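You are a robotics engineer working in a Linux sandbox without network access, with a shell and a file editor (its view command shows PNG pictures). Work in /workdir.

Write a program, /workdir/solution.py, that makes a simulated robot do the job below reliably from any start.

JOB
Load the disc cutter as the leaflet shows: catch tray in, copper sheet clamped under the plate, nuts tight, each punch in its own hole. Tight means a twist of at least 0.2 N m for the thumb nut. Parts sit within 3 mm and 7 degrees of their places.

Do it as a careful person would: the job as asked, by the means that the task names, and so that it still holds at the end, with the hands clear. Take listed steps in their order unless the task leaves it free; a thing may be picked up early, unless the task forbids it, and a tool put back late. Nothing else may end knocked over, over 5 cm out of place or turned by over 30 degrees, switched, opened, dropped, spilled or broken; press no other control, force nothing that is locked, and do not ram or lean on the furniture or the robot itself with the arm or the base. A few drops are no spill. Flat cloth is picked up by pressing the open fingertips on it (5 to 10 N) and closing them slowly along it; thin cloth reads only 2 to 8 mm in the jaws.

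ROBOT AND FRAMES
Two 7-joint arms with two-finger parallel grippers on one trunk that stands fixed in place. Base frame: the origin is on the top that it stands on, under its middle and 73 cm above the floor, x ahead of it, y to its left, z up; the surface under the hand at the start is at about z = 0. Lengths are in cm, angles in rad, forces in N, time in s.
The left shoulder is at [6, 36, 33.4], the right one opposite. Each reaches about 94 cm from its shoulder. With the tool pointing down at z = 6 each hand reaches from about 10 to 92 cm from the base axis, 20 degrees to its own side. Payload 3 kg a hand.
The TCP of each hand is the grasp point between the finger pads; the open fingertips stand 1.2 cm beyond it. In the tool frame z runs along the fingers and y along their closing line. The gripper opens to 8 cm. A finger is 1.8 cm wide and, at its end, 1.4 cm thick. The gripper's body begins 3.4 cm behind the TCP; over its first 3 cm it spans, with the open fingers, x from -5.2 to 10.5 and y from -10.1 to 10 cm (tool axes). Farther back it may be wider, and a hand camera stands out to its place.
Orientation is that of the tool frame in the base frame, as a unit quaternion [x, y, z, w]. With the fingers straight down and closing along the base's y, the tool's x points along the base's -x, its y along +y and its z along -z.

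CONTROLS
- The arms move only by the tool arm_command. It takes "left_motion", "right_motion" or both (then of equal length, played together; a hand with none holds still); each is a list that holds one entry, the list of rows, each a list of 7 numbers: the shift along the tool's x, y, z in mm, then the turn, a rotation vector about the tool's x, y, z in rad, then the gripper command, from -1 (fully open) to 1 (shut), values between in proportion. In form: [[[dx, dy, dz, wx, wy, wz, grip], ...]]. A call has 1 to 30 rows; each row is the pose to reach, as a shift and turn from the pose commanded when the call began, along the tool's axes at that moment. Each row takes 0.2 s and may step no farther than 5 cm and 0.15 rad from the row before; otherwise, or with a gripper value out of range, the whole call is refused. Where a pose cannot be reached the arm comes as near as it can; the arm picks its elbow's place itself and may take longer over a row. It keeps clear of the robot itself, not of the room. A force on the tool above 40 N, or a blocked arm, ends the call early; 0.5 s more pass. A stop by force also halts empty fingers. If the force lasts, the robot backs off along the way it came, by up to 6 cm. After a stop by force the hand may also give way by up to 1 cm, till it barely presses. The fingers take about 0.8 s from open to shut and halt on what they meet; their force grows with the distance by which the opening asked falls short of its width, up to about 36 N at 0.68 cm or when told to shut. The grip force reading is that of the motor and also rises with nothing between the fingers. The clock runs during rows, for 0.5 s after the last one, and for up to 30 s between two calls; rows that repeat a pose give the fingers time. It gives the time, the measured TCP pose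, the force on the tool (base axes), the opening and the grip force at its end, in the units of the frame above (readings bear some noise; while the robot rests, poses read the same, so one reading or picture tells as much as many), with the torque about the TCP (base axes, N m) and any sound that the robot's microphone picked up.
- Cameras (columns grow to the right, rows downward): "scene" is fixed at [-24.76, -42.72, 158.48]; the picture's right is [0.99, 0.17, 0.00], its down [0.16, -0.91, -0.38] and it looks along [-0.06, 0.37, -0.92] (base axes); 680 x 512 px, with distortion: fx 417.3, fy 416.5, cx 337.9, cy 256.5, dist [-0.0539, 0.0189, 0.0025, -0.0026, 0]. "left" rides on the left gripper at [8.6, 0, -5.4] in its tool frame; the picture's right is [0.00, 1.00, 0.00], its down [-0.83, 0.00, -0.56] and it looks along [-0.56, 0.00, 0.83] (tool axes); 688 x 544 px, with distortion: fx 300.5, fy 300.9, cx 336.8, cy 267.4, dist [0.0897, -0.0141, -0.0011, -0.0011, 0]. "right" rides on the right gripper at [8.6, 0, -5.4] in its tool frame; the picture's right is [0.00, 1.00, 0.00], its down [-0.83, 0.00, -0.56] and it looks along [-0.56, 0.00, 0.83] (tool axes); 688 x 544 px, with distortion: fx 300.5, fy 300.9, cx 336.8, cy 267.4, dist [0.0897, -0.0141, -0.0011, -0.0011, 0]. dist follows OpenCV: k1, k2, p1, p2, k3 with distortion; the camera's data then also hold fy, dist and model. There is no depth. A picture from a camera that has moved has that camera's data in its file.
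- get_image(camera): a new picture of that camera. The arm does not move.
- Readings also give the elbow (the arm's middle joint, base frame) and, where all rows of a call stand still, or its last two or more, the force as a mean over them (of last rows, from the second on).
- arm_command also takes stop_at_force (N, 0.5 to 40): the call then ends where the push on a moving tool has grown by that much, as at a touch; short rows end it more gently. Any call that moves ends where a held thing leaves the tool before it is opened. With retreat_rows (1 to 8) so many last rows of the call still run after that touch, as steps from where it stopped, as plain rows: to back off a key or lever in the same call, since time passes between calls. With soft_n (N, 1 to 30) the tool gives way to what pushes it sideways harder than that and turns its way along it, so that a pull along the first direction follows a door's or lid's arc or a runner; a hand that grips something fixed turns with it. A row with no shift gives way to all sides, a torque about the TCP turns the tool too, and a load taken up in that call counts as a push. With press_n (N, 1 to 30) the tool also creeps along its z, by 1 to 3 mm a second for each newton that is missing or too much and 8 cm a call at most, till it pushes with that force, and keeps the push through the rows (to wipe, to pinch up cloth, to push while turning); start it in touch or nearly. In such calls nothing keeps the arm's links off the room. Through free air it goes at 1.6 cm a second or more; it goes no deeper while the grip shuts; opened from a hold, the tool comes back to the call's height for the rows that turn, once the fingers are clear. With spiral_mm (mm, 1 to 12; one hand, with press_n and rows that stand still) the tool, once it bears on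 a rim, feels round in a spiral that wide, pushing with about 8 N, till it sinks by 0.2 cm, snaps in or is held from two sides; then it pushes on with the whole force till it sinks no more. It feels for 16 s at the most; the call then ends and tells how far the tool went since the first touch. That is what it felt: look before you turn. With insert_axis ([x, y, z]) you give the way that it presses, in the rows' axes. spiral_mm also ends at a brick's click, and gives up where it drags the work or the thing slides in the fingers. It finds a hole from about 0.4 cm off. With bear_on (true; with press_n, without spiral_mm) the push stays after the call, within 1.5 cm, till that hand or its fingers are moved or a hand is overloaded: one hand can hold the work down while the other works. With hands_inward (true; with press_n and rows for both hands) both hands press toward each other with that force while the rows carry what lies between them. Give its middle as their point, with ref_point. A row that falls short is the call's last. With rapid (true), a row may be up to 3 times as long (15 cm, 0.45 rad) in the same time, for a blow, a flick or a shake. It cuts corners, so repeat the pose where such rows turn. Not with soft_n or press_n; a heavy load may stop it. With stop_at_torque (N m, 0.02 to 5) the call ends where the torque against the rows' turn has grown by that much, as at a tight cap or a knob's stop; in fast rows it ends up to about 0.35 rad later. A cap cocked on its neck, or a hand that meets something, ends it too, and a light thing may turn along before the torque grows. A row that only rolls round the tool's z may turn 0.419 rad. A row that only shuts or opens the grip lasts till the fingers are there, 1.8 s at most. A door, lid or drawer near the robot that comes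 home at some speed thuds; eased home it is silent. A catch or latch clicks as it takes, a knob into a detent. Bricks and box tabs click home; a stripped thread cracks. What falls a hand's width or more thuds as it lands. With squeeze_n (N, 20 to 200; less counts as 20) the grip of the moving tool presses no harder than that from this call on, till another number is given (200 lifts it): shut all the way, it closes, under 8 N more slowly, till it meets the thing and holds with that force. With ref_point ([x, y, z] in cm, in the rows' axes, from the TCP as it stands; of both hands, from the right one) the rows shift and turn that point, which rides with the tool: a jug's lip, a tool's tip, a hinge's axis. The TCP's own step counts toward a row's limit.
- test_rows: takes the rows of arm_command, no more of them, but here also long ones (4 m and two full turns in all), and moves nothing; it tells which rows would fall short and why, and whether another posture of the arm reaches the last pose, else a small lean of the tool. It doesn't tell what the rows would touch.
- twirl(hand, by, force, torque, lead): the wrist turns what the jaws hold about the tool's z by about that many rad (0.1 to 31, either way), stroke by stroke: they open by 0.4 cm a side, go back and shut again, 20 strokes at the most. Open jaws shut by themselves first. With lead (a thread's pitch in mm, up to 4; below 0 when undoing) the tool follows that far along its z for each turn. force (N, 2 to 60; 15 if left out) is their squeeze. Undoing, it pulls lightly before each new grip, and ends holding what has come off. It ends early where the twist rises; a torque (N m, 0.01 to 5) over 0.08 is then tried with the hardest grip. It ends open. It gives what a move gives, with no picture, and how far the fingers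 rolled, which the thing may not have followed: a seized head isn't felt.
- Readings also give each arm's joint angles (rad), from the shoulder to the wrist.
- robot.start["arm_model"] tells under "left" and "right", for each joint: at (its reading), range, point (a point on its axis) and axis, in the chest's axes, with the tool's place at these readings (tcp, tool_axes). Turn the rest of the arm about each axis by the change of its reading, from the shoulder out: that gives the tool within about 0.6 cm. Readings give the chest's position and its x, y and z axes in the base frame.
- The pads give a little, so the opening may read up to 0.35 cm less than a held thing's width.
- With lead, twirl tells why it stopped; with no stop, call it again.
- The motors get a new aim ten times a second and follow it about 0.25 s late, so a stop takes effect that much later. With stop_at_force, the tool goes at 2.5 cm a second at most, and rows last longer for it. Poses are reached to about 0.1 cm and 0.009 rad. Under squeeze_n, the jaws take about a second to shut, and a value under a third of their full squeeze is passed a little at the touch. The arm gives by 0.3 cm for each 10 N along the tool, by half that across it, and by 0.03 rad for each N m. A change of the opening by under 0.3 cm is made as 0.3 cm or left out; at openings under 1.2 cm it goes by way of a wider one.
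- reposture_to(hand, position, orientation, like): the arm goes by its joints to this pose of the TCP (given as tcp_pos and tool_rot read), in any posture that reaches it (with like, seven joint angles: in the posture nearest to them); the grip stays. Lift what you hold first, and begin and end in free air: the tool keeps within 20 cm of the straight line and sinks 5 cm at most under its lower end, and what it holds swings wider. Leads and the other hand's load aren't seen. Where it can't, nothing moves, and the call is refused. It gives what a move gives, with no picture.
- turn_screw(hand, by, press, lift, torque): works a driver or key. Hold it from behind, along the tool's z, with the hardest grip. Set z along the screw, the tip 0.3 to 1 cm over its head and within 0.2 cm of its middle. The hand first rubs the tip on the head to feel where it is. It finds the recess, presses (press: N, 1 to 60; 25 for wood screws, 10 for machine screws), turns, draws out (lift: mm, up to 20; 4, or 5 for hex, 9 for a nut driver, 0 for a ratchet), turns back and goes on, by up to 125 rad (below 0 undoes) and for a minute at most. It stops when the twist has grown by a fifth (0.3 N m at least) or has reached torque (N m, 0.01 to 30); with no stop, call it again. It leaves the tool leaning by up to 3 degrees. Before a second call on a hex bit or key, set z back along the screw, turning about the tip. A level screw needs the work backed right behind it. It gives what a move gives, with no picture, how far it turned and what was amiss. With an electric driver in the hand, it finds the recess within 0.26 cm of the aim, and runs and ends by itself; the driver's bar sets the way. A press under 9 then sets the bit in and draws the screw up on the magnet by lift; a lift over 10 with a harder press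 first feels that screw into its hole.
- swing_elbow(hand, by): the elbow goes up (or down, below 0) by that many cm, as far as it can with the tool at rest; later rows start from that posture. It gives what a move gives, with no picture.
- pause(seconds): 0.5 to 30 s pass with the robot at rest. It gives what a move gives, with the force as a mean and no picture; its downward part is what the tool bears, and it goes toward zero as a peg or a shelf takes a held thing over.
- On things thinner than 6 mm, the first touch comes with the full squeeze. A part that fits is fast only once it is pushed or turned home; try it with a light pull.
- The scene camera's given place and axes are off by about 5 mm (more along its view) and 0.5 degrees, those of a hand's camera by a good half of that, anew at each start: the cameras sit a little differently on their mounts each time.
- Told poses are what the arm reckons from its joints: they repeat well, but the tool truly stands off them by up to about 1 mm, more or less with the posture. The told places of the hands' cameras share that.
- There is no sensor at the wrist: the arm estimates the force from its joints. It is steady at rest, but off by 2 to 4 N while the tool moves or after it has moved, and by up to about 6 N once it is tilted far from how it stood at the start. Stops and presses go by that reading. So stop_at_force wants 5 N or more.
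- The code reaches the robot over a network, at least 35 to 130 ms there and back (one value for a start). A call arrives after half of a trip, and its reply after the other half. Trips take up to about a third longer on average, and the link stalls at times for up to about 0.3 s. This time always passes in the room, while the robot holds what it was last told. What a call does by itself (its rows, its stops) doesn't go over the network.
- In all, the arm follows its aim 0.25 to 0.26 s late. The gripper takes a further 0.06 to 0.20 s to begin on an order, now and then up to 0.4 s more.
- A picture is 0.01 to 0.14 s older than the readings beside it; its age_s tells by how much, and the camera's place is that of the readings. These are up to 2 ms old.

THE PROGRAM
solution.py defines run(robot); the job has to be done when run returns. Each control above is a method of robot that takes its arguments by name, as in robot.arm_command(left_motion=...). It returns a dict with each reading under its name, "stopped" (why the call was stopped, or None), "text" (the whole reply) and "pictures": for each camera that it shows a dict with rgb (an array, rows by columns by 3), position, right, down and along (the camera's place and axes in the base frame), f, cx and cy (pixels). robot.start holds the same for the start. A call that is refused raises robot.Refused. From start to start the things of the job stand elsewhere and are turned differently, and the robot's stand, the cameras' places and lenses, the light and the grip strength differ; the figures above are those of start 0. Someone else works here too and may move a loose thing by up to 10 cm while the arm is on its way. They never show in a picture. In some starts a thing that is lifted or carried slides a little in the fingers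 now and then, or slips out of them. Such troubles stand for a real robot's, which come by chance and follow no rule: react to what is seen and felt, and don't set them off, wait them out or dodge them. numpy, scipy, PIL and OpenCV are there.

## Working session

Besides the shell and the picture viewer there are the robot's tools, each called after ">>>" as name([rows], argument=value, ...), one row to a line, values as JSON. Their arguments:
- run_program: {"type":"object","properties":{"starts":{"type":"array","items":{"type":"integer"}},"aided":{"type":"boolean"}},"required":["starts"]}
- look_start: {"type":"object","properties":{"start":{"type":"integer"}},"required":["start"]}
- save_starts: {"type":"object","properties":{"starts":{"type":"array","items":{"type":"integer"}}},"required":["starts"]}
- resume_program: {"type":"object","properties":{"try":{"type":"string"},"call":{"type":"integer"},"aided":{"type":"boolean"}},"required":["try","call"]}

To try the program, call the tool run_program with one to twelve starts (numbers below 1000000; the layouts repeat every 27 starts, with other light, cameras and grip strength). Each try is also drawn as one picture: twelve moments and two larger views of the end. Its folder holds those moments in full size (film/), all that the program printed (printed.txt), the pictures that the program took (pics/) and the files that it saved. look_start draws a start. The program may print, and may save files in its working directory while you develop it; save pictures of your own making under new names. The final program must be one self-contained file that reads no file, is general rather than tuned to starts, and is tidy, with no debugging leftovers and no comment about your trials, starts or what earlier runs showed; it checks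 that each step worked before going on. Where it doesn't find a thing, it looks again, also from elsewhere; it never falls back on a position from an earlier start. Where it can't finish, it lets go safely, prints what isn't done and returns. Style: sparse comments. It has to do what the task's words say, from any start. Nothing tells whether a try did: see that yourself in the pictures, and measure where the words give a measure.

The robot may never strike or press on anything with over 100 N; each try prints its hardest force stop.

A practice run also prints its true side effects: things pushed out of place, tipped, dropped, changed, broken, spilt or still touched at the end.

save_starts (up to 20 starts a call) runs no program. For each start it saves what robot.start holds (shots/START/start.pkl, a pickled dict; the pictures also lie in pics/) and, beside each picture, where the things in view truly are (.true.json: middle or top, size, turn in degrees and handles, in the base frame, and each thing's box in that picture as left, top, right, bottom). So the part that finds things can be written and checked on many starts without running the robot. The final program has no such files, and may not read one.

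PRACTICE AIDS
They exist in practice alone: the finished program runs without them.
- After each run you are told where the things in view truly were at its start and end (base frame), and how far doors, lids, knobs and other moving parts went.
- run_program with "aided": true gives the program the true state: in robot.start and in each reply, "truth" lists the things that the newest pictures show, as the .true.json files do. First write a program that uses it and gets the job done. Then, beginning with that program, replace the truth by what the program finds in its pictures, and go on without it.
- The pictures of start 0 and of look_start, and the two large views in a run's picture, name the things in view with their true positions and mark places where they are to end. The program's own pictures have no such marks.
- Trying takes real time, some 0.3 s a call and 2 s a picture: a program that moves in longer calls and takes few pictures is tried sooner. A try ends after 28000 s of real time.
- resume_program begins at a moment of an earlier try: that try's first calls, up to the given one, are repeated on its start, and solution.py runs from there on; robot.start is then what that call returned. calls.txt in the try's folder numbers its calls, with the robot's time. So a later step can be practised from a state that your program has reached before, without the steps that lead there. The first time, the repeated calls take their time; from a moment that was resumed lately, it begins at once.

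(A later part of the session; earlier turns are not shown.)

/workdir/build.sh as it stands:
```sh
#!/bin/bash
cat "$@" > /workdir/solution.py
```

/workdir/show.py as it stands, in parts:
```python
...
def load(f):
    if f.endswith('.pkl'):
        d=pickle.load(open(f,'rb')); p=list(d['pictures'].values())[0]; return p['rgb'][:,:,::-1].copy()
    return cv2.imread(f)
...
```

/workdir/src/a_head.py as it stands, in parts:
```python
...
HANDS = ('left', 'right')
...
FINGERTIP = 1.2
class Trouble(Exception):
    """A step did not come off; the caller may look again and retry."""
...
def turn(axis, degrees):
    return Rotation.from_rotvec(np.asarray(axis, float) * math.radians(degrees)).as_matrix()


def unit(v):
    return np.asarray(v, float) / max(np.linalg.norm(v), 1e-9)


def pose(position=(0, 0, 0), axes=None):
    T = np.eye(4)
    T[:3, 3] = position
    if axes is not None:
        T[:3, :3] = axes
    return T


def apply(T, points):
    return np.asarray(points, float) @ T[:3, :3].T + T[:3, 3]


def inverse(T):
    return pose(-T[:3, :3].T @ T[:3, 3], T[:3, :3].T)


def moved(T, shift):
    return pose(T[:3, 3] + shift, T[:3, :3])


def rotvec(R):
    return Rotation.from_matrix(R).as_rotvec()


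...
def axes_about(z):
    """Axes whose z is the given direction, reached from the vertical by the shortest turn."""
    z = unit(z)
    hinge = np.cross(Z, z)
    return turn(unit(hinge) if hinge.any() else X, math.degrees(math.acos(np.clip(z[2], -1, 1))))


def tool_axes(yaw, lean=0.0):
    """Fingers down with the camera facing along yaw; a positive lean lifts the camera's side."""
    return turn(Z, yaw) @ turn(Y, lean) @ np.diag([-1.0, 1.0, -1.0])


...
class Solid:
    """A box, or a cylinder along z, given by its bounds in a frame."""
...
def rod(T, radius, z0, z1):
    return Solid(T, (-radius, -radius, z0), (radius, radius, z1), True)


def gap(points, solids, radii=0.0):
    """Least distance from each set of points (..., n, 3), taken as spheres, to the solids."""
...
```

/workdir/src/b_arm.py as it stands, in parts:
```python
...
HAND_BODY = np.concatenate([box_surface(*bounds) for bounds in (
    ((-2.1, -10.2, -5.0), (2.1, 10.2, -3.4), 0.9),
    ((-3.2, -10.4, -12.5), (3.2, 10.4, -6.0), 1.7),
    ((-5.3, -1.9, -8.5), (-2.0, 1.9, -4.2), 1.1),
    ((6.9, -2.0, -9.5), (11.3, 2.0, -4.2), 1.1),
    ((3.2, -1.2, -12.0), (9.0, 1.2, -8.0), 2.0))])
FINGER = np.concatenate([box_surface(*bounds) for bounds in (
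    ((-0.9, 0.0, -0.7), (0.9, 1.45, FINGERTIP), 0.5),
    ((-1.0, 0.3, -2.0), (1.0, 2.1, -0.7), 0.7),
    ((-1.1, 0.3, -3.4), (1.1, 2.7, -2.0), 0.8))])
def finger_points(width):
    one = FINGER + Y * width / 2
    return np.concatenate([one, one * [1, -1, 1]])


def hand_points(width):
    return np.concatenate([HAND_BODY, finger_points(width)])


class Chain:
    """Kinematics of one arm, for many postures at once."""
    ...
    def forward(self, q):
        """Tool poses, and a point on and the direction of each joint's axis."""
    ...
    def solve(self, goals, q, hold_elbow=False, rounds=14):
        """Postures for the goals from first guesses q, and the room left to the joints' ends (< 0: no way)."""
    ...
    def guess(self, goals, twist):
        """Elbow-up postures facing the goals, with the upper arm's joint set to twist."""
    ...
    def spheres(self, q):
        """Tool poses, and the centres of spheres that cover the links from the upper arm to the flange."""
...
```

```bash
cd /workdir; head -32 runs/007_start13/printed.txt | cut -c1-200
```

```text
left twist 0 [-0.052, -0.63, 0.002, 2.492, -0.003, 1.278, -0.051]
yaw 90 0.45
   right [20. 10.  9.] (-14, 16, 0) first short at [11.6 19.6  9. ] short: (row 12: the arm would meet the other arm; short by 0.9 cm and 0.0 rad; no clear posture reaches the last pose from here)
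   right [20. 10.  9.] (-14, 16, -8) first short at [10.2 21.2  3.4] short: (row 14: the arm would meet the other arm; short by 1.3 cm and 0.0 rad; no clear posture reaches the last pose from here)
   right [20. 10.  9.] (-20, 0, -4) first short at [ 2.  10.   5.4] short: (row 18: the arm would meet the robot's body; short by 1.0 cm and 0.0 rad; no clear posture reaches the last pose from here; 
   right [20. 10.  9.] (0, 25, 0) first short at [20. 25.  9.] short: (row 12: the arm would meet the robot's body; short by 0.3 cm and 0.0 rad; no clear posture reaches the last pose from here)
yaw 180 0.45
   right [20. 10.  9.] (-14, 16, 0) first short at [13. 18.  9.] short: (row 10: the arm would meet the robot's body; short by 0.9 cm and 0.0 rad; no clear posture reaches the last pose from here)
   right [20. 10.  9.] (-14, 16, -8) first short at [13. 18.  5.] short: (row 10: the arm would meet the robot's body; short by 1.0 cm and 0.0 rad; no clear posture reaches the last pose from here)
   right [20. 10.  9.] (-20, 0, -4) first short at [ 4.  10.   5.8] short: (row 16: the arm would meet the robot's body; short by 0.9 cm and 0.0 rad; no clear posture reaches the last pose from here; 
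   right [20. 10.  9.] (0, 25, 0) first short at [20. 30.  9.] short: (row 16: the arm would meet the robot's body; short by 1.3 cm and 0.0 rad; no clear posture reaches the last pose from here; it do
yaw 45 0.45
   right [20. 10.  9.] (-14, 16, 0) first short at [13. 18.  9.] short: (row 10: the arm would meet the robot's body; short by 0.5 cm and 0.0 rad; no clear posture reaches the last pose from here)
   right [20. 10.  9.] (-14, 16, -8) first short at [13. 18.  5.] short: (row 10: the arm would meet the robot's body; short by 0.6 cm and 0.0 rad; no clear posture reaches the last pose from here)
   right [20. 10.  9.] (-20, 0, -4) first short at [ 8.  10.   6.6] short: (row 12: the arm would meet the robot's body; short by 1.0 cm and 0.0 rad; no clear posture reaches the last pose from here; 
   right [20. 10.  9.] (0, 25, 0) first short at [20.   21.25  9.  ] short: (row 9: the arm would meet the robot's body; short by 0.5 cm and 0.0 rad; no clear posture reaches the last pose from here)
yaw 90 0.9
   right [20. 10.  9.] (-14, 16, 0) first short at [11.6 19.6  9. ] short: (row 12: the arm would meet the other arm; short by 0.8 cm and 0.0 rad; no clear posture reaches the last pose from here)
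   right [20. 10.  9.] (-14, 16, -8) first short at [10.2 21.2  3.4] short: (row 14: the arm would meet the other arm; short by 1.3 cm and 0.0 rad; no clear posture reaches the last pose from here)
   right [20. 10.  9.] (-20, 0, -4) first short at [ 2.  10.   5.4] short: (row 18: the arm would meet the robot's body; short by 1.0 cm and 0.0 rad; no clear posture reaches the last pose from here; 
   right [20. 10.  9.] (0, 25, 0) first short at [20. 25.  9.] short: (row 12: the arm would meet the robot's body; short by 0.3 cm and 0.0 rad; no clear posture reaches the last pose from here)
left twist 1.4 [-1.154, -1.0, 0.794, 2.443, 0.648, 1.534, -0.679]
yaw 90 0.45
   right [20. 10.  9.] (-14, 16, 0) first short at [10.9 20.4  9. ] short: (row 13: the arm would meet the other arm; short by 0.8 cm and 0.0 rad; no clear posture reaches the last pose from here)
   right [20. 10.  9.] (-14, 16, -8) first short at [10.2 21.2  3.4] short: (row 14: the arm would meet the robot's body; short by 0.6 cm and 0.0 rad; no clear posture reaches the last pose from here)
   right [20. 10.  9.] (-20, 0, -4) first short at [ 2.  10.   5.4] short: (row 18: the arm would meet the robot's body; short by 1.0 cm and 0.0 rad; no clear posture reaches the last pose from here; 
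   right [20. 10.  9.] (0, 25, 0) first short at [20.   23.75  9.  ] short: (row 11: the arm would meet the other arm; short by 1.2 cm and 0.0 rad; no clear posture reaches the last pose from here)
yaw 180 0.45
   right [20. 10.  9.] (-14, 16, 0) first short at [13. 18.  9.] short: (row 10: the arm would meet the robot's body; short by 0.9 cm and 0.0 rad; no clear posture reaches the last pose from here)
   right [20. 10.  9.] (-14, 16, -8) first short at [13. 18.  5.] short: (row 10: the arm would meet the robot's body; short by 1.0 cm and 0.0 rad; no clear posture reaches the last pose from here)
   right [20. 10.  9.] (-20, 0, -4) first short at [ 4.  10.   5.8] short: (row 16: the arm would meet the robot's body; short by 0.9 cm and 0.0 rad; no clear posture reaches the last pose from here; 
   right [20. 10.  9.] (0, 25, 0) first short at [20.   23.75  9.  ] short: (row 11: the arm would meet the other arm; short by 1.2 cm and 0.0 rad; no clear posture reaches the last pose from here; it
```

```bash
cd /workdir; cat > src/c_view.py <<'E'

# ---------------------------------------------------------------- pictures

class View:
    """One picture of a hand camera. The mount's correction is shared by all views of that hand."""

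    def __init__(self, picture, mount, tool, width):
        self.rgb = np.asarray(picture['rgb'], np.uint8)
        axes = np.array([picture['right'], picture['down'], picture['along']], float).T
        self.told = pose(picture['position'], Rotation.from_matrix(axes).as_matrix())
        self.mount, self.tool, self.width = mount, tool, width
        self.focal = np.array([picture['f'], picture.get('fy', picture['f'])], float)
        self.centre = np.array([picture['cx'], picture['cy']], float)
        self.dist = np.array(picture.get('dist', np.zeros(5)), float)
        self.smooth = cv2.GaussianBlur(self.rgb.astype(np.float32), (0, 0), 0.7)
        self.free = np.ones(self.rgb.shape[:2], np.uint8)
        self.free[:4] = self.free[:, :4] = self.free[:, -4:] = 0
        self.free[int(self.centre[1] + 0.78 * self.focal[1]):] = 0
        for side in (1, -1):
            finger = (FINGER + Y * width / 2) * [1, side, 1]
            for part in (finger[:, 2] >= -0.7, finger[:, 2] <= -0.7):
                self.hide(apply(tool, finger[part]), 10)

    def camera(self, mount=None):
        mount = self.mount if mount is None else mount
        return self.told @ pose(mount[:3], Rotation.from_rotvec(mount[3:]).as_matrix())

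    @property
    def eye(self):
        return self.camera()[:3, 3]

    def project(self, points, mount=None):
        """Pixels of points; those behind or far beside the camera land outside the picture."""
        camera = self.camera(mount)
        local = (np.asarray(points, float) - camera[:3, 3]) @ camera[:3, :3]
        depth = np.maximum(local[..., 2], np.hypot(local[..., 0], local[..., 1]) / 2 + 1e-6)
        x, y = local[..., 0] / depth, local[..., 1] / depth
        k1, k2, p1, p2, k3 = self.dist
        r = x * x + y * y
        scale = 1 + r * (k1 + r * (k2 + r * k3))
        bent = np.stack([x * scale + 2 * p1 * x * y + p2 * (r + 2 * x * x),
                         y * scale + p1 * (r + 2 * y * y) + 2 * p2 * x * y], -1)
        return bent * self.focal + self.centre

    def rays(self, pixels):
        lens = np.array([[self.focal[0], 0, self.centre[0]], [0, self.focal[1], self.centre[1]], [0, 0, 1]])
        flat = cv2.undistortPointsIter(np.asarray(pixels, float).reshape(-1, 1, 2), lens, self.dist, None, None,
                                       (cv2.TERM_CRITERIA_COUNT, 20, 0)).reshape(-1, 2)
        return np.c_[flat, np.ones(len(flat))] @ self.camera()[:3, :3].T

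    def on_level(self, pixels, z):
        rays = self.rays(pixels)
        return self.eye + rays * (z - self.eye[2]) / np.minimum(rays[:, 2:], -1e-3)

    def outline(self, points):
        return cv2.convexHull(self.project(points).round().astype(np.int32))

    def hide(self, points, pad):
        hull = self.outline(points)
        cv2.fillConvexPoly(self.free, hull, 0)
        cv2.polylines(self.free, [hull], True, 0, 2 * pad)


def sample(image, pixels, mode=cv2.INTER_LINEAR):
    """Values of an image at an array of pixels; zero outside."""
    flat = np.asarray(pixels, np.float32).reshape(-1, 2)
    rows = math.ceil(max(len(flat), 1) / 1024)
    padded = np.resize(flat, (rows, 1024, 2))
    values = cv2.remap(image, padded, None, mode).reshape((rows * 1024,) + image.shape[2:])
    return values[:len(flat)].reshape(np.shape(pixels)[:-1] + image.shape[2:])

E
cat > src/f_drive.py <<'E'

# ---------------------------------------------------------------- driving an arm

class Link:
    """The robot and its latest readings."""

    def __init__(self, robot):
        self.robot, self.reading = robot, robot.start

    def call(self, name, **arguments):
        reply = getattr(self.robot, name)(**arguments)
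        if 'time_s' in reply:
            self.reading = reply
        return reply


class Arm:
    def __init__(self, link, name):
        start = link.robot.start
        self.link, self.name = link, name
        self.chain = Chain(start['arm_model'][name], pose(start['chest position'], np.array(start['chest axes']).T))
        self.mount = np.zeros(6)
        self.opening = 8.0
        self.load = np.zeros((0, 3))

    def read(self, what):
        return np.array(self.link.reading[f'{self.name}_{what}'], float)

    @property
    def tool(self):
        return pose(self.read('tcp_pos'), Rotation.from_quat(self.read('tool_rot')).as_matrix())

    @property
    def joints(self):
        return self.read('joint angles')

    @property
    def width(self):
        return float(self.read('width'))

    def rows(self, goals, pace):
        """Rows that lead through the goals in straight lines, pace cm to a row."""
        here, last, rows = inverse(self.tool), np.eye(4), []
        for goal in goals:
            goal = here @ goal
            shift, twist = goal[:3, 3] - last[:3, 3], rotvec(last[:3, :3].T @ goal[:3, :3])
            count = max(1, math.ceil(np.linalg.norm(shift) / pace), math.ceil(np.linalg.norm(twist) / 0.1))
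            for part in np.arange(1, count + 1) / count:
                axes = last[:3, :3] @ Rotation.from_rotvec(part * twist).as_matrix()
                rows.append([*(10 * (last[:3, 3] + part * shift)).tolist(), *rotvec(axes).tolist(), 1 - self.opening / 4])
            last = goal
        return rows

    def command(self, rows, **options):
        return self.link.call('arm_command', **{self.name + '_motion': [rows]}, **options)

    def move(self, *goals, pace=2.5, rest=0, **options):
        """Straight moves; returns why they were stopped, or None."""
        rows = self.rows(goals, pace)
        while len(rows) + rest > 30:
            pace *= 1.3
            rows = self.rows(goals, pace)
        return self.command(rows + rows[-1:] * rest, **options)['stopped']

    def wait(self, count=1, **options):
        return self.command([[0, 0, 0, 0, 0, 0, 1 - self.opening / 4]] * count, **options)['stopped']

    def jaws(self, opening, **options):
        self.opening = float(np.clip(opening, 0, 8))
        self.wait(2, **options)

    def reaches(self, *goals):
        reply = self.link.call('test_rows', **{self.name + '_motion': [self.rows(goals, 3.0)[:30]]})
        return 'fall short' not in reply['text']

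    def swing(self, q):
        """Go by the joints to a posture; False where the robot refuses."""
        goal = self.chain.forward(q[None])[0][0]
        try:
            reply = self.link.call('reposture_to', hand=self.name, position=goal[:3, 3].tolist(), like=q.tolist(),
                                   orientation=Rotation.from_matrix(goal[:3, :3]).as_quat().tolist())
        except self.link.robot.Refused:
            return False
        if reply['stopped']:
            raise Trouble(f'the {self.name} arm was stopped on its way: {reply["stopped"]}')
        return True

    def look(self, settle=True):
        if settle:
            self.wait()
        picture = self.link.call('get_image', camera=self.name)['pictures'][self.name]
        return View(picture, self.mount, self.tool, self.width)

E
cat > src/g_plan.py <<'E'

# ---------------------------------------------------------------- planning

TWISTS = (0.3, 0.0, 0.7, 1.1, -0.4)


class Planner:
    """Finds postures and ways for one arm among given solids, with the other arm standing still."""

    def __init__(self, arm, other, room, things, supports):
        self.arm, self.chain = arm, arm.chain
        self.room, self.things, self.supports = room, things, supports
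        self.trunk = [rod(pose(), 5, 0, 7.5), rod(pose((-4, 0, 0)), 3, 0, 110)]
        for foot in (arm.chain.shoulder, other.chain.shoulder):
            T = pose(foot * [1, 1, 0])
            self.trunk += [rod(T, 8, 0, 28), Solid(T, (-16, -9.5, 0), (3.5, 9.5, 5))]
        tool, centres = other.chain.spheres(other.joints[None])
        _, points, axes = other.chain.forward(other.joints[None])
        self.other = [rod(pose(c), r - 0.8, 0.8 - r, r - 0.8) for c, r in zip(centres[0], Chain.RADII)]
        self.other += [Solid(tool[0], (-5.3, -10.4, -12), (11.3, 10.4, FINGERTIP)),
                       rod(pose(points[0, 1], axes_about(axes[0, 1])), 5.5, -10.5, 10.5)]

    def link_room(self, q):
        _, centres = self.chain.spheres(q)
        return np.minimum.reduce([gap(centres, self.room, Chain.RADII) - 2.0,
                                  gap(centres, self.things + self.supports, Chain.RADII) - 0.5,
                                  gap(centres[:, 4:], self.trunk + self.other, Chain.RADII[4:]) - 1.2,
                                  gap(centres[:, :4], self.trunk[:2] + self.other, Chain.RADII[:4]) - 2.0])

    def hand_room(self, tools, width, load=None):
        """Room around the hand and its load, beyond what must be kept; negative where they would touch."""
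        def placed(points):
            return points @ tools[:, :3, :3].swapaxes(1, 2) + tools[:, None, :3, 3]

        body, fingers = placed(HAND_BODY), placed(finger_points(width))
        room = np.minimum.reduce([gap(body, self.things) - 0.45, gap(fingers, self.things) - 0.12,
                                  gap(body, self.supports) - 0.35, gap(body[:, ::2], self.room) - 0.7,
                                  gap(fingers, self.room) - 0.4, gap(body[:, ::2], self.trunk + self.other) - 2.0,
                                  gap(fingers[:, ::5], self.trunk) - 2.0])
        if load is not None and len(load):
            room = np.minimum(room, gap(placed(load), self.things + self.room + self.trunk) - 0.1)
        floor = gap(fingers, self.supports) - 0.06
        return np.where(floor < 0, np.minimum(room, floor), room)

    def postures(self, paths):
        """For paths (n, k, 4, 4) of tool poses, the best posture at each first pose and its worth (< 0: none)."""
        count = len(paths)
        best, worth = np.zeros((count, 7)), np.full(count, -1.0)
        for twist in TWISTS:
            todo = np.flatnonzero(worth < 0.8)
            if not len(todo):
                break
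            first, room = self.chain.solve(paths[todo, 0], self.chain.guess(paths[todo, 0], twist), True)
            q, value = first, np.ones(len(todo))
            for k in range(paths.shape[1]):
                if k:
                    q, room = self.chain.solve(paths[todo, k], q, rounds=5)
                value = np.minimum.reduce([value, (room - 0.07) / 0.3, self.link_room(q) / 2.5])
            better = value > worth[todo] + 0.05 * (worth[todo] > 0)
            best[todo[better]], worth[todo[better]] = first[better], value[better]
        return best, worth

    def leg_is_clear(self, a, b):
        count = max(4, math.ceil(np.abs(b - a).max() / 0.06))
        part = np.linspace(0, 1, count + 1)[1:]
        q = a + part[:, None] * (b - a)
        tools = self.chain.forward(q)[0]
        if self.link_room(q).min() < -0.5:
            return False
        ends = self.chain.forward(np.array([a, b]))[0][:, :3, 3]
        away = np.linalg.norm(tools[:, None, :3, 3] - ends, axis=2).min(1)
        points = np.concatenate([hand_points(self.arm.width)[::2], self.arm.load])
        points = points @ tools[:, :3, :3].swapaxes(1, 2) + tools[:, None, :3, 3]
        kept = np.minimum(0.2 + 0.3 * away, 2.0)
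        return bool((gap(points, self.things + self.supports + self.room) > kept).all()
                    and gap(points, self.trunk + self.other).min() > 1.2)

    def stopovers(self, q):
        """Postures above and farther out than the given one."""
        tool = self.chain.forward(q[None])[0][0]
        outward = unit((tool[:3, 3] - self.chain.shoulder) * [1, 1, 0])
        inward = unit(np.array([32, 0, 0]) - tool[:3, 3] * [1, 1, 0])
        shifts = [6 * Z, 12 * Z, 8 * Z + 7 * inward, 8 * Z + 6 * outward, 20 * Z + 8 * inward]
        found, room = self.chain.solve(np.array([moved(tool, s) for s in shifts]), np.tile(q, (len(shifts), 1)))
        return list(found[room > 0.06])

    def ways(self, goal, refused):
        """Ways from the present posture to the goal, shortest first, as lists of postures."""
        start = self.arm.joints
        side = np.sign(self.chain.shoulder[1])
        hubs = np.array([pose((x, side * y, z), tool_axes(-side * 70)) for x, y, z in ((34, 4, 26), (40, 22, 36))])
        hubs = list(self.chain.solve(hubs, self.chain.guess(hubs, 0.3), True)[0])
        routes = [[start, *out, *hub, *back, goal]
                  for out in [[]] + [[q] for q in self.stopovers(start)]
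                  for hub in [[]] + [[q] for q in hubs]
                  for back in [[]] + [[q] for q in self.stopovers(goal)]]
        routes.sort(key=lambda r: np.abs(np.diff(r, axis=0)).max(1).sum() + 0.6 * len(r))
        known = {}

        def is_open(a, b):
            if any(np.abs(a - c).max() < 0.1 and np.abs(b - d).max() < 0.1 for c, d in refused):
                return False
            if (id(a), id(b)) not in known:
                known[id(a), id(b)] = self.leg_is_clear(a, b)
            return known[id(a), id(b)]

        return (route[1:] for route in routes if all(map(is_open, route, route[1:])))

    def travel(self, goal):
        """Take the arm to a posture; False if there is no way."""
        refused = []
        while len(refused) < 5:
            way = next(self.ways(goal, refused), None)
            if way is None:
                break
            for q in way:
                here = self.arm.joints
                if np.abs(q - here).max() > 0.01 and not self.arm.swing(q):
                    refused.append((here, q))
                    break
            else:
                return True
        return False

    def visit(self, tools):
        """Go to the first of these tool poses that can be reached with room to spare."""
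        tools = np.array(tools)
        postures, worth = self.postures(tools[:, None])
        usable = (worth > 0) & (self.hand_room(tools, self.arm.width, self.arm.load) > 0.6)
        return any(self.travel(q) for q in postures[usable][:4])

E
cat > e5.py <<'E'

import pickle
def run(robot):
    link = Link(robot); arms = {h: Arm(link, h) for h in HANDS}
    truth = {}
    def note(r):
        for t in r.get('truth', []): truth[(t['name'], tuple(np.round(t['centre'], 0)))] = t
    note(robot.start)
    shots = []
    def look(h, tag):
        a = arms[h]; a.wait(); r = robot.get_image(camera=h); note(r)
        shots.append(dict(tag=tag, hand=h, picture=r['pictures'][h], tool=a.tool, width=a.width, joints=a.joints))
    room = [Solid(pose(), (-50, 54, 0), (100, 90, 150)), Solid(pose(), (42, -20, 0), (70, 40, 27))]; things = []; supports = [Solid(pose(), (-5, -60, -10), (90, 70, 0))]
    def P(h): return Planner(arms[h], arms['left' if h == 'right' else 'right'], room, things, supports)
    for a in arms.values(): a.move(moved(a.tool, Z * max(1, 37 - a.tool[2, 3])), pace=3)
    PARK = {'left': pose((46, 40, 45), tool_axes(0)), 'right': pose((38, -50, 40), tool_axes(0))}
    def visit(h, T, tag=None):
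        ok = P(h).visit(T)
        if not ok: print('no way', h, tag)
        if ok and tag: look(h, tag)
        return ok
    visit('left', [PARK['left']])
    visit('right', [pose((37, -2, 32), tool_axes(0, 20))], 'survey')
    def get(n): return [t for t in truth.values() if t['name'] == n]
    C = pose(np.array(get('disc cutter base')[0]['centre']) * [1, 1, 0])
    lf = get('leaflet')[0]; L = pose(np.array(lf['centre']) * [1, 1, 0], turn(Z, lf['yaw'] + 90)) @ pose((-9.65, 0, 0))
    room[:] = [Solid(C, (-90, 52.3, 0), (100, 90, 150)), Solid(C, (40.5, -90, 0), (60, 90, 150)), Solid(L @ pose(axes=turn(Y, 26.8)), (0, -21, 0), (6, 21, 29.7))]
    things[:] = [Solid(C, (-4, -10.4, 0), (4, 10.4, 8))]
    def close(h):
        for t in list(truth.values()):
            n = t['name']; c = np.array(t['centre'])
            if not any(k in n for k in ('punch', 'nut', 'tray', 'plate', 'sheet')): continue
            rl = np.hypot(c[0] - 6, c[1] - 36); rr = np.hypot(c[0] - 6, c[1] + 36)
            mine = 'right' if rl < 31 else 'left' if rr < 31 else 'left' if c[1] > 6 else 'right'
            if mine != h: continue
            s = 1 if h == 'right' else -1
            special = t['tilt'] > 2
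            if not special and hash(n) % 2 and 'plate' not in n: continue
            yaws = [[90, 120, 45, 135], [0, 20, 180, 160, 135]] if special else [[0, 45, 90, 135]]
            for ys in yaws:
                visit(h, [pose(c, tool_axes(s * y, l)) @ pose((0, 0, -d)) for d in (8, 11) for l in (0, -20, 20) for y in ys], n)
    for h, s in (('right', -1), ('left', 1)):
        for p, y, l in (((2, 26, 30), 0, 20), ((14, 25, 30), 0, 8), ((-6, 9, 30), 180, 12)):
            visit(h, [C @ pose((p[0] + dx, s * (p[1] - dy), p[2]), tool_axes(-s * y, l)) for dx, dy in ((0, 0), (3, 3), (6, 6), (10, 6))], 'survey')
        for p, y, l in (((-3, 0, 15), 180, 0), ((0, 1, 15), 90, 0), ((3, 0, 15), 0, 0)):
            visit(h, [C @ pose((p[0], s * p[1], p[2] + dz), tool_axes(-s * y, l)) for dz in (0, 3, 6)], 'die')
        close(h)
        visit(h, [PARK[h]])
    pickle.dump(dict(shots=shots, truth=list(truth.values())), open('data.pkl', 'wb'))
    print(len(shots), 'pictures', link.reading['time_s'])
E
./build.sh src/a_head.py src/b_arm.py src/c_view.py src/f_drive.py src/g_plan.py e5.py
```

```text
(no output)
```

>>> run_program(starts=[5,1], aided=true)

```text
start 5: the program ran to its end; ended at 95 s after 71 calls; force stops 0; side effects: none; picture: runs/008_start5/film.png
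truly, at the start (base frame, cm): catch tray middle [18.2, -6.2, 1.3], turned -60.0 degrees; copper sheet middle [29.0, 29.1, 2.2], turned -90.0 degrees; guide plate middle [44.4, 7.0, 2.3], turned -80.0 degrees; ten millimetre punch middle [43.6, 29.1, 3.5], turned -90.0 degrees; fourteen millimetre punch middle [25.3, -17.1, 3.5], turned 45.0 degrees; sixteen millimetre punch middle [50.2, 25.8, 0.8], turned 91.0 degrees; nineteen millimetre punch middle [30.6, -10.2, 3.5], turned 126.0 degrees; twenty-two millimetre punch middle [15.8, 14.2, 2.6], turned 131.0 degrees; thumb nut middle [49.0, 35.1, 1.3], turned -87.0 degrees; leaflet middle [62.3, 10.2, 13.3], turned -93.0 degrees; blue cloth middle [45.1, -36.8, 1.6], its own corners [[49.8, -46.9, 0.5], [44.6, -37.2, 0.1], [36.0, -25.8, 0.1], [51.8, -38.8, 0.1]], 26% lying open; disc cutter base middle [33.6, 9.1, 4.5], turned -90.0 degrees; green work board middle [35.6, 9.1, 1.2], turned -90.0 degrees
truly, at the end (base frame, cm): catch tray middle [18.2, -6.2, 1.3], turned -60.0 degrees; copper sheet middle [29.0, 29.1, 2.2], turned -90.0 degrees; guide plate middle [44.4, 7.0, 2.3], turned -80.0 degrees; ten millimetre punch middle [43.6, 29.1, 3.5], turned -90.0 degrees; twelve millimetre punch middle [43.6, -6.3, 3.5], turned -90.0 degrees; fourteen millimetre punch middle [25.3, -17.1, 3.5], turned 45.0 degrees; sixteen millimetre punch middle [50.2, 25.8, 0.8], turned 91.0 degrees; nineteen millimetre punch middle [30.6, -10.2, 3.5], turned 126.0 degrees; twenty-two millimetre punch middle [15.8, 14.2, 2.6], turned 131.0 degrees; thumb nut middle [49.0, 35.1, 1.3], turned -87.0 degrees; blue cloth middle [45.1, -36.8, 1.6], its own corners [[49.8, -46.9, 0.5], [44.6, -37.2, 0.1], [36.0, -25.8, 0.1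], [51.8, -38.8, 0.1]], 26% lying open
22 pictures 94.5

start 1: the program ran to its end; ended at 89 s after 76 calls; force stops 0; side effects: none; picture: runs/008_start1/film.png
truly, at the start (base frame, cm): catch tray middle [25.4, -16.1, 1.8], turned -86.0 degrees; copper sheet middle [29.0, 29.1, 2.2], turned -90.0 degrees; guide plate middle [44.1, 9.1, 2.3], turned -90.0 degrees; ten millimetre punch middle [43.6, 29.1, 3.5], turned -90.0 degrees; sixteen millimetre punch middle [20.8, 26.2, 0.8], turned 87.0 degrees; nineteen millimetre punch middle [26.6, 4.6, 3.5], turned 40.0 degrees; twenty-two millimetre punch middle [19.9, 33.2, 1.1], turned -89.0 degrees; thumb nut middle [60.2, 38.5, 0.8], turned -65.0 degrees; thumb nut middle [38.6, 28.1, 1.7], turned 78.0 degrees; leaflet middle [61.3, 8.6, 13.3], turned -93.0 degrees; disc cutter base middle [33.6, 9.1, 4.5], turned -90.0 degrees; green work board middle [35.6, 9.1, 1.2], turned -90.0 degrees; blue cloth middle [45.1, -36.9, 1.6], its own corners [[49.8, -46.9, 0.5], [44.6, -37.2, 0.1], [36.0, -25.8, 0.1], [51.8, -38.8, 0.1]], 26% lying open
truly, at the end (base frame, cm): catch tray middle [25.4, -16.1, 1.8], turned -86.0 degrees; copper sheet middle [29.0, 29.1, 2.2], turned -90.0 degrees; guide plate middle [44.1, 9.1, 2.3], turned -90.0 degrees; ten millimetre punch middle [43.6, 29.1, 3.5], turned -90.0 degrees; twelve millimetre punch middle [43.6, -6.3, 3.5], turned -90.0 degrees; fourteen millimetre punch middle [37.4, -18.2, 3.5], turned 99.0 degrees; sixteen millimetre punch middle [20.8, 26.2, 0.8], turned 87.0 degrees; nineteen millimetre punch middle [26.6, 4.6, 3.5], turned 40.0 degrees; twenty-two millimetre punch middle [19.9, 33.2, 1.1], turned -89.0 degrees;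 thumb nut middle [60.2, 38.5, 0.8], turned -65.0 degrees; thumb nut middle [38.6, 28.1, 1.7], turned 78.0 degrees; blue cloth middle [45.1, -36.9, 1.6], its own corners [[49.8, -46.9, 0.5], [44.6, -37.2, 0.1], [36.0, -25.8, 0.1], [51.8, -38.8, 0.1]], 26% lying open
22 pictures 88.6
```

```bash
cd /workdir; ls runs
```

```text
002_start1
004_start3
005_start3
006_start3
007_start13
008_start1
008_start5
```

```bash
cd /workdir; cat > lib.py <<'E'
import glob, pickle, sys, time
for f in sorted(glob.glob('/workdir/src/[a-z]_*.py')): exec(compile(open(f).read(), f, 'exec'))
def data(s):
    d = pickle.load(open(sorted(glob.glob(f'/workdir/runs/*_start{s}/data.pkl'))[-1], 'rb'))
    mounts = {h: np.zeros(6) for h in HANDS}
    vs = []
    for k in d['shots']:
        v = View(k['picture'], mounts[k['hand']], k['tool'], k['width']); v.tag, v.hand = k['tag'], k['hand']; vs.append(v)
    return vs, d['truth']
def sheet_of(ims, cols, sc=1.0, f='/workdir/v.png'):
    ims = [cv2.resize(i, None, fx=sc, fy=sc, interpolation=cv2.INTER_AREA if sc < 1 else cv2.INTER_CUBIC) for i in ims]
    ims = [np.dstack([i] * 3) if i.ndim == 2 else i for i in ims]
    while len(ims) % cols: ims.append(np.zeros_like(ims[0]))
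    cv2.imwrite(f, np.vstack([np.hstack(ims[i:i + cols]) for i in range(0, len(ims), cols)])[:, :, ::-1])
def crop(v, P, size=200, sc=2, marks=None):
    u = v.project(np.array(P, float)); M = np.array([[-sc, 0, size / 2 + sc * u[0]], [0, -sc, size / 2 + sc * u[1]]])
    im = cv2.warpAffine(v.rgb, M, (size, size), flags=cv2.INTER_CUBIC)
    if marks is not None:
        for p in v.project(marks) @ M[:, :2].T + M[:, 2]: cv2.circle(im, tuple(np.clip(p, -9, 9999).round().astype(int).tolist()), 1, (0, 255, 255), -1)
    return im
E
python3 - <<'E'
exec(open('lib.py').read())
vs,tr=data(5)
print([(v.tag,v.hand[0]) for v in vs]); print([(t['name'],t['centre']) for t in tr if 'nut' in t['name']])
ims=[(v.rgb*(.5+.5*v.free[...,None])).astype(np.uint8)[::-1,::-1] for v in vs if v.tag=='survey']
ims+=[v.rgb[::-1,::-1] for v in vs if 'nut' in v.tag][:2]
sheet_of(ims,3,.72)
E
```

```text
[('survey', 'r'), ('survey', 'r'), ('survey', 'r'), ('survey', 'r'), ('die', 'r'), ('die', 'r'), ('die', 'r'), ('catch tray', 'r'), ('catch tray', 'r'), ('copper sheet', 'r'), ('nineteen millimetre punch', 'r'), ('survey', 'l'), ('survey', 'l'), ('survey', 'l'), ('die', 'l'), ('die', 'l'), ('die', 'l'), ('guide plate', 'l'), ('sixteen millimetre punch', 'l'), ('sixteen millimetre punch', 'l'), ('thumb nut', 'l'), ('thumb nut', 'l')]
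[('thumb nut', [49.0, 35.1, 1.3]), ('thumb nut', [36.4, 22.6, 1.7])]
```

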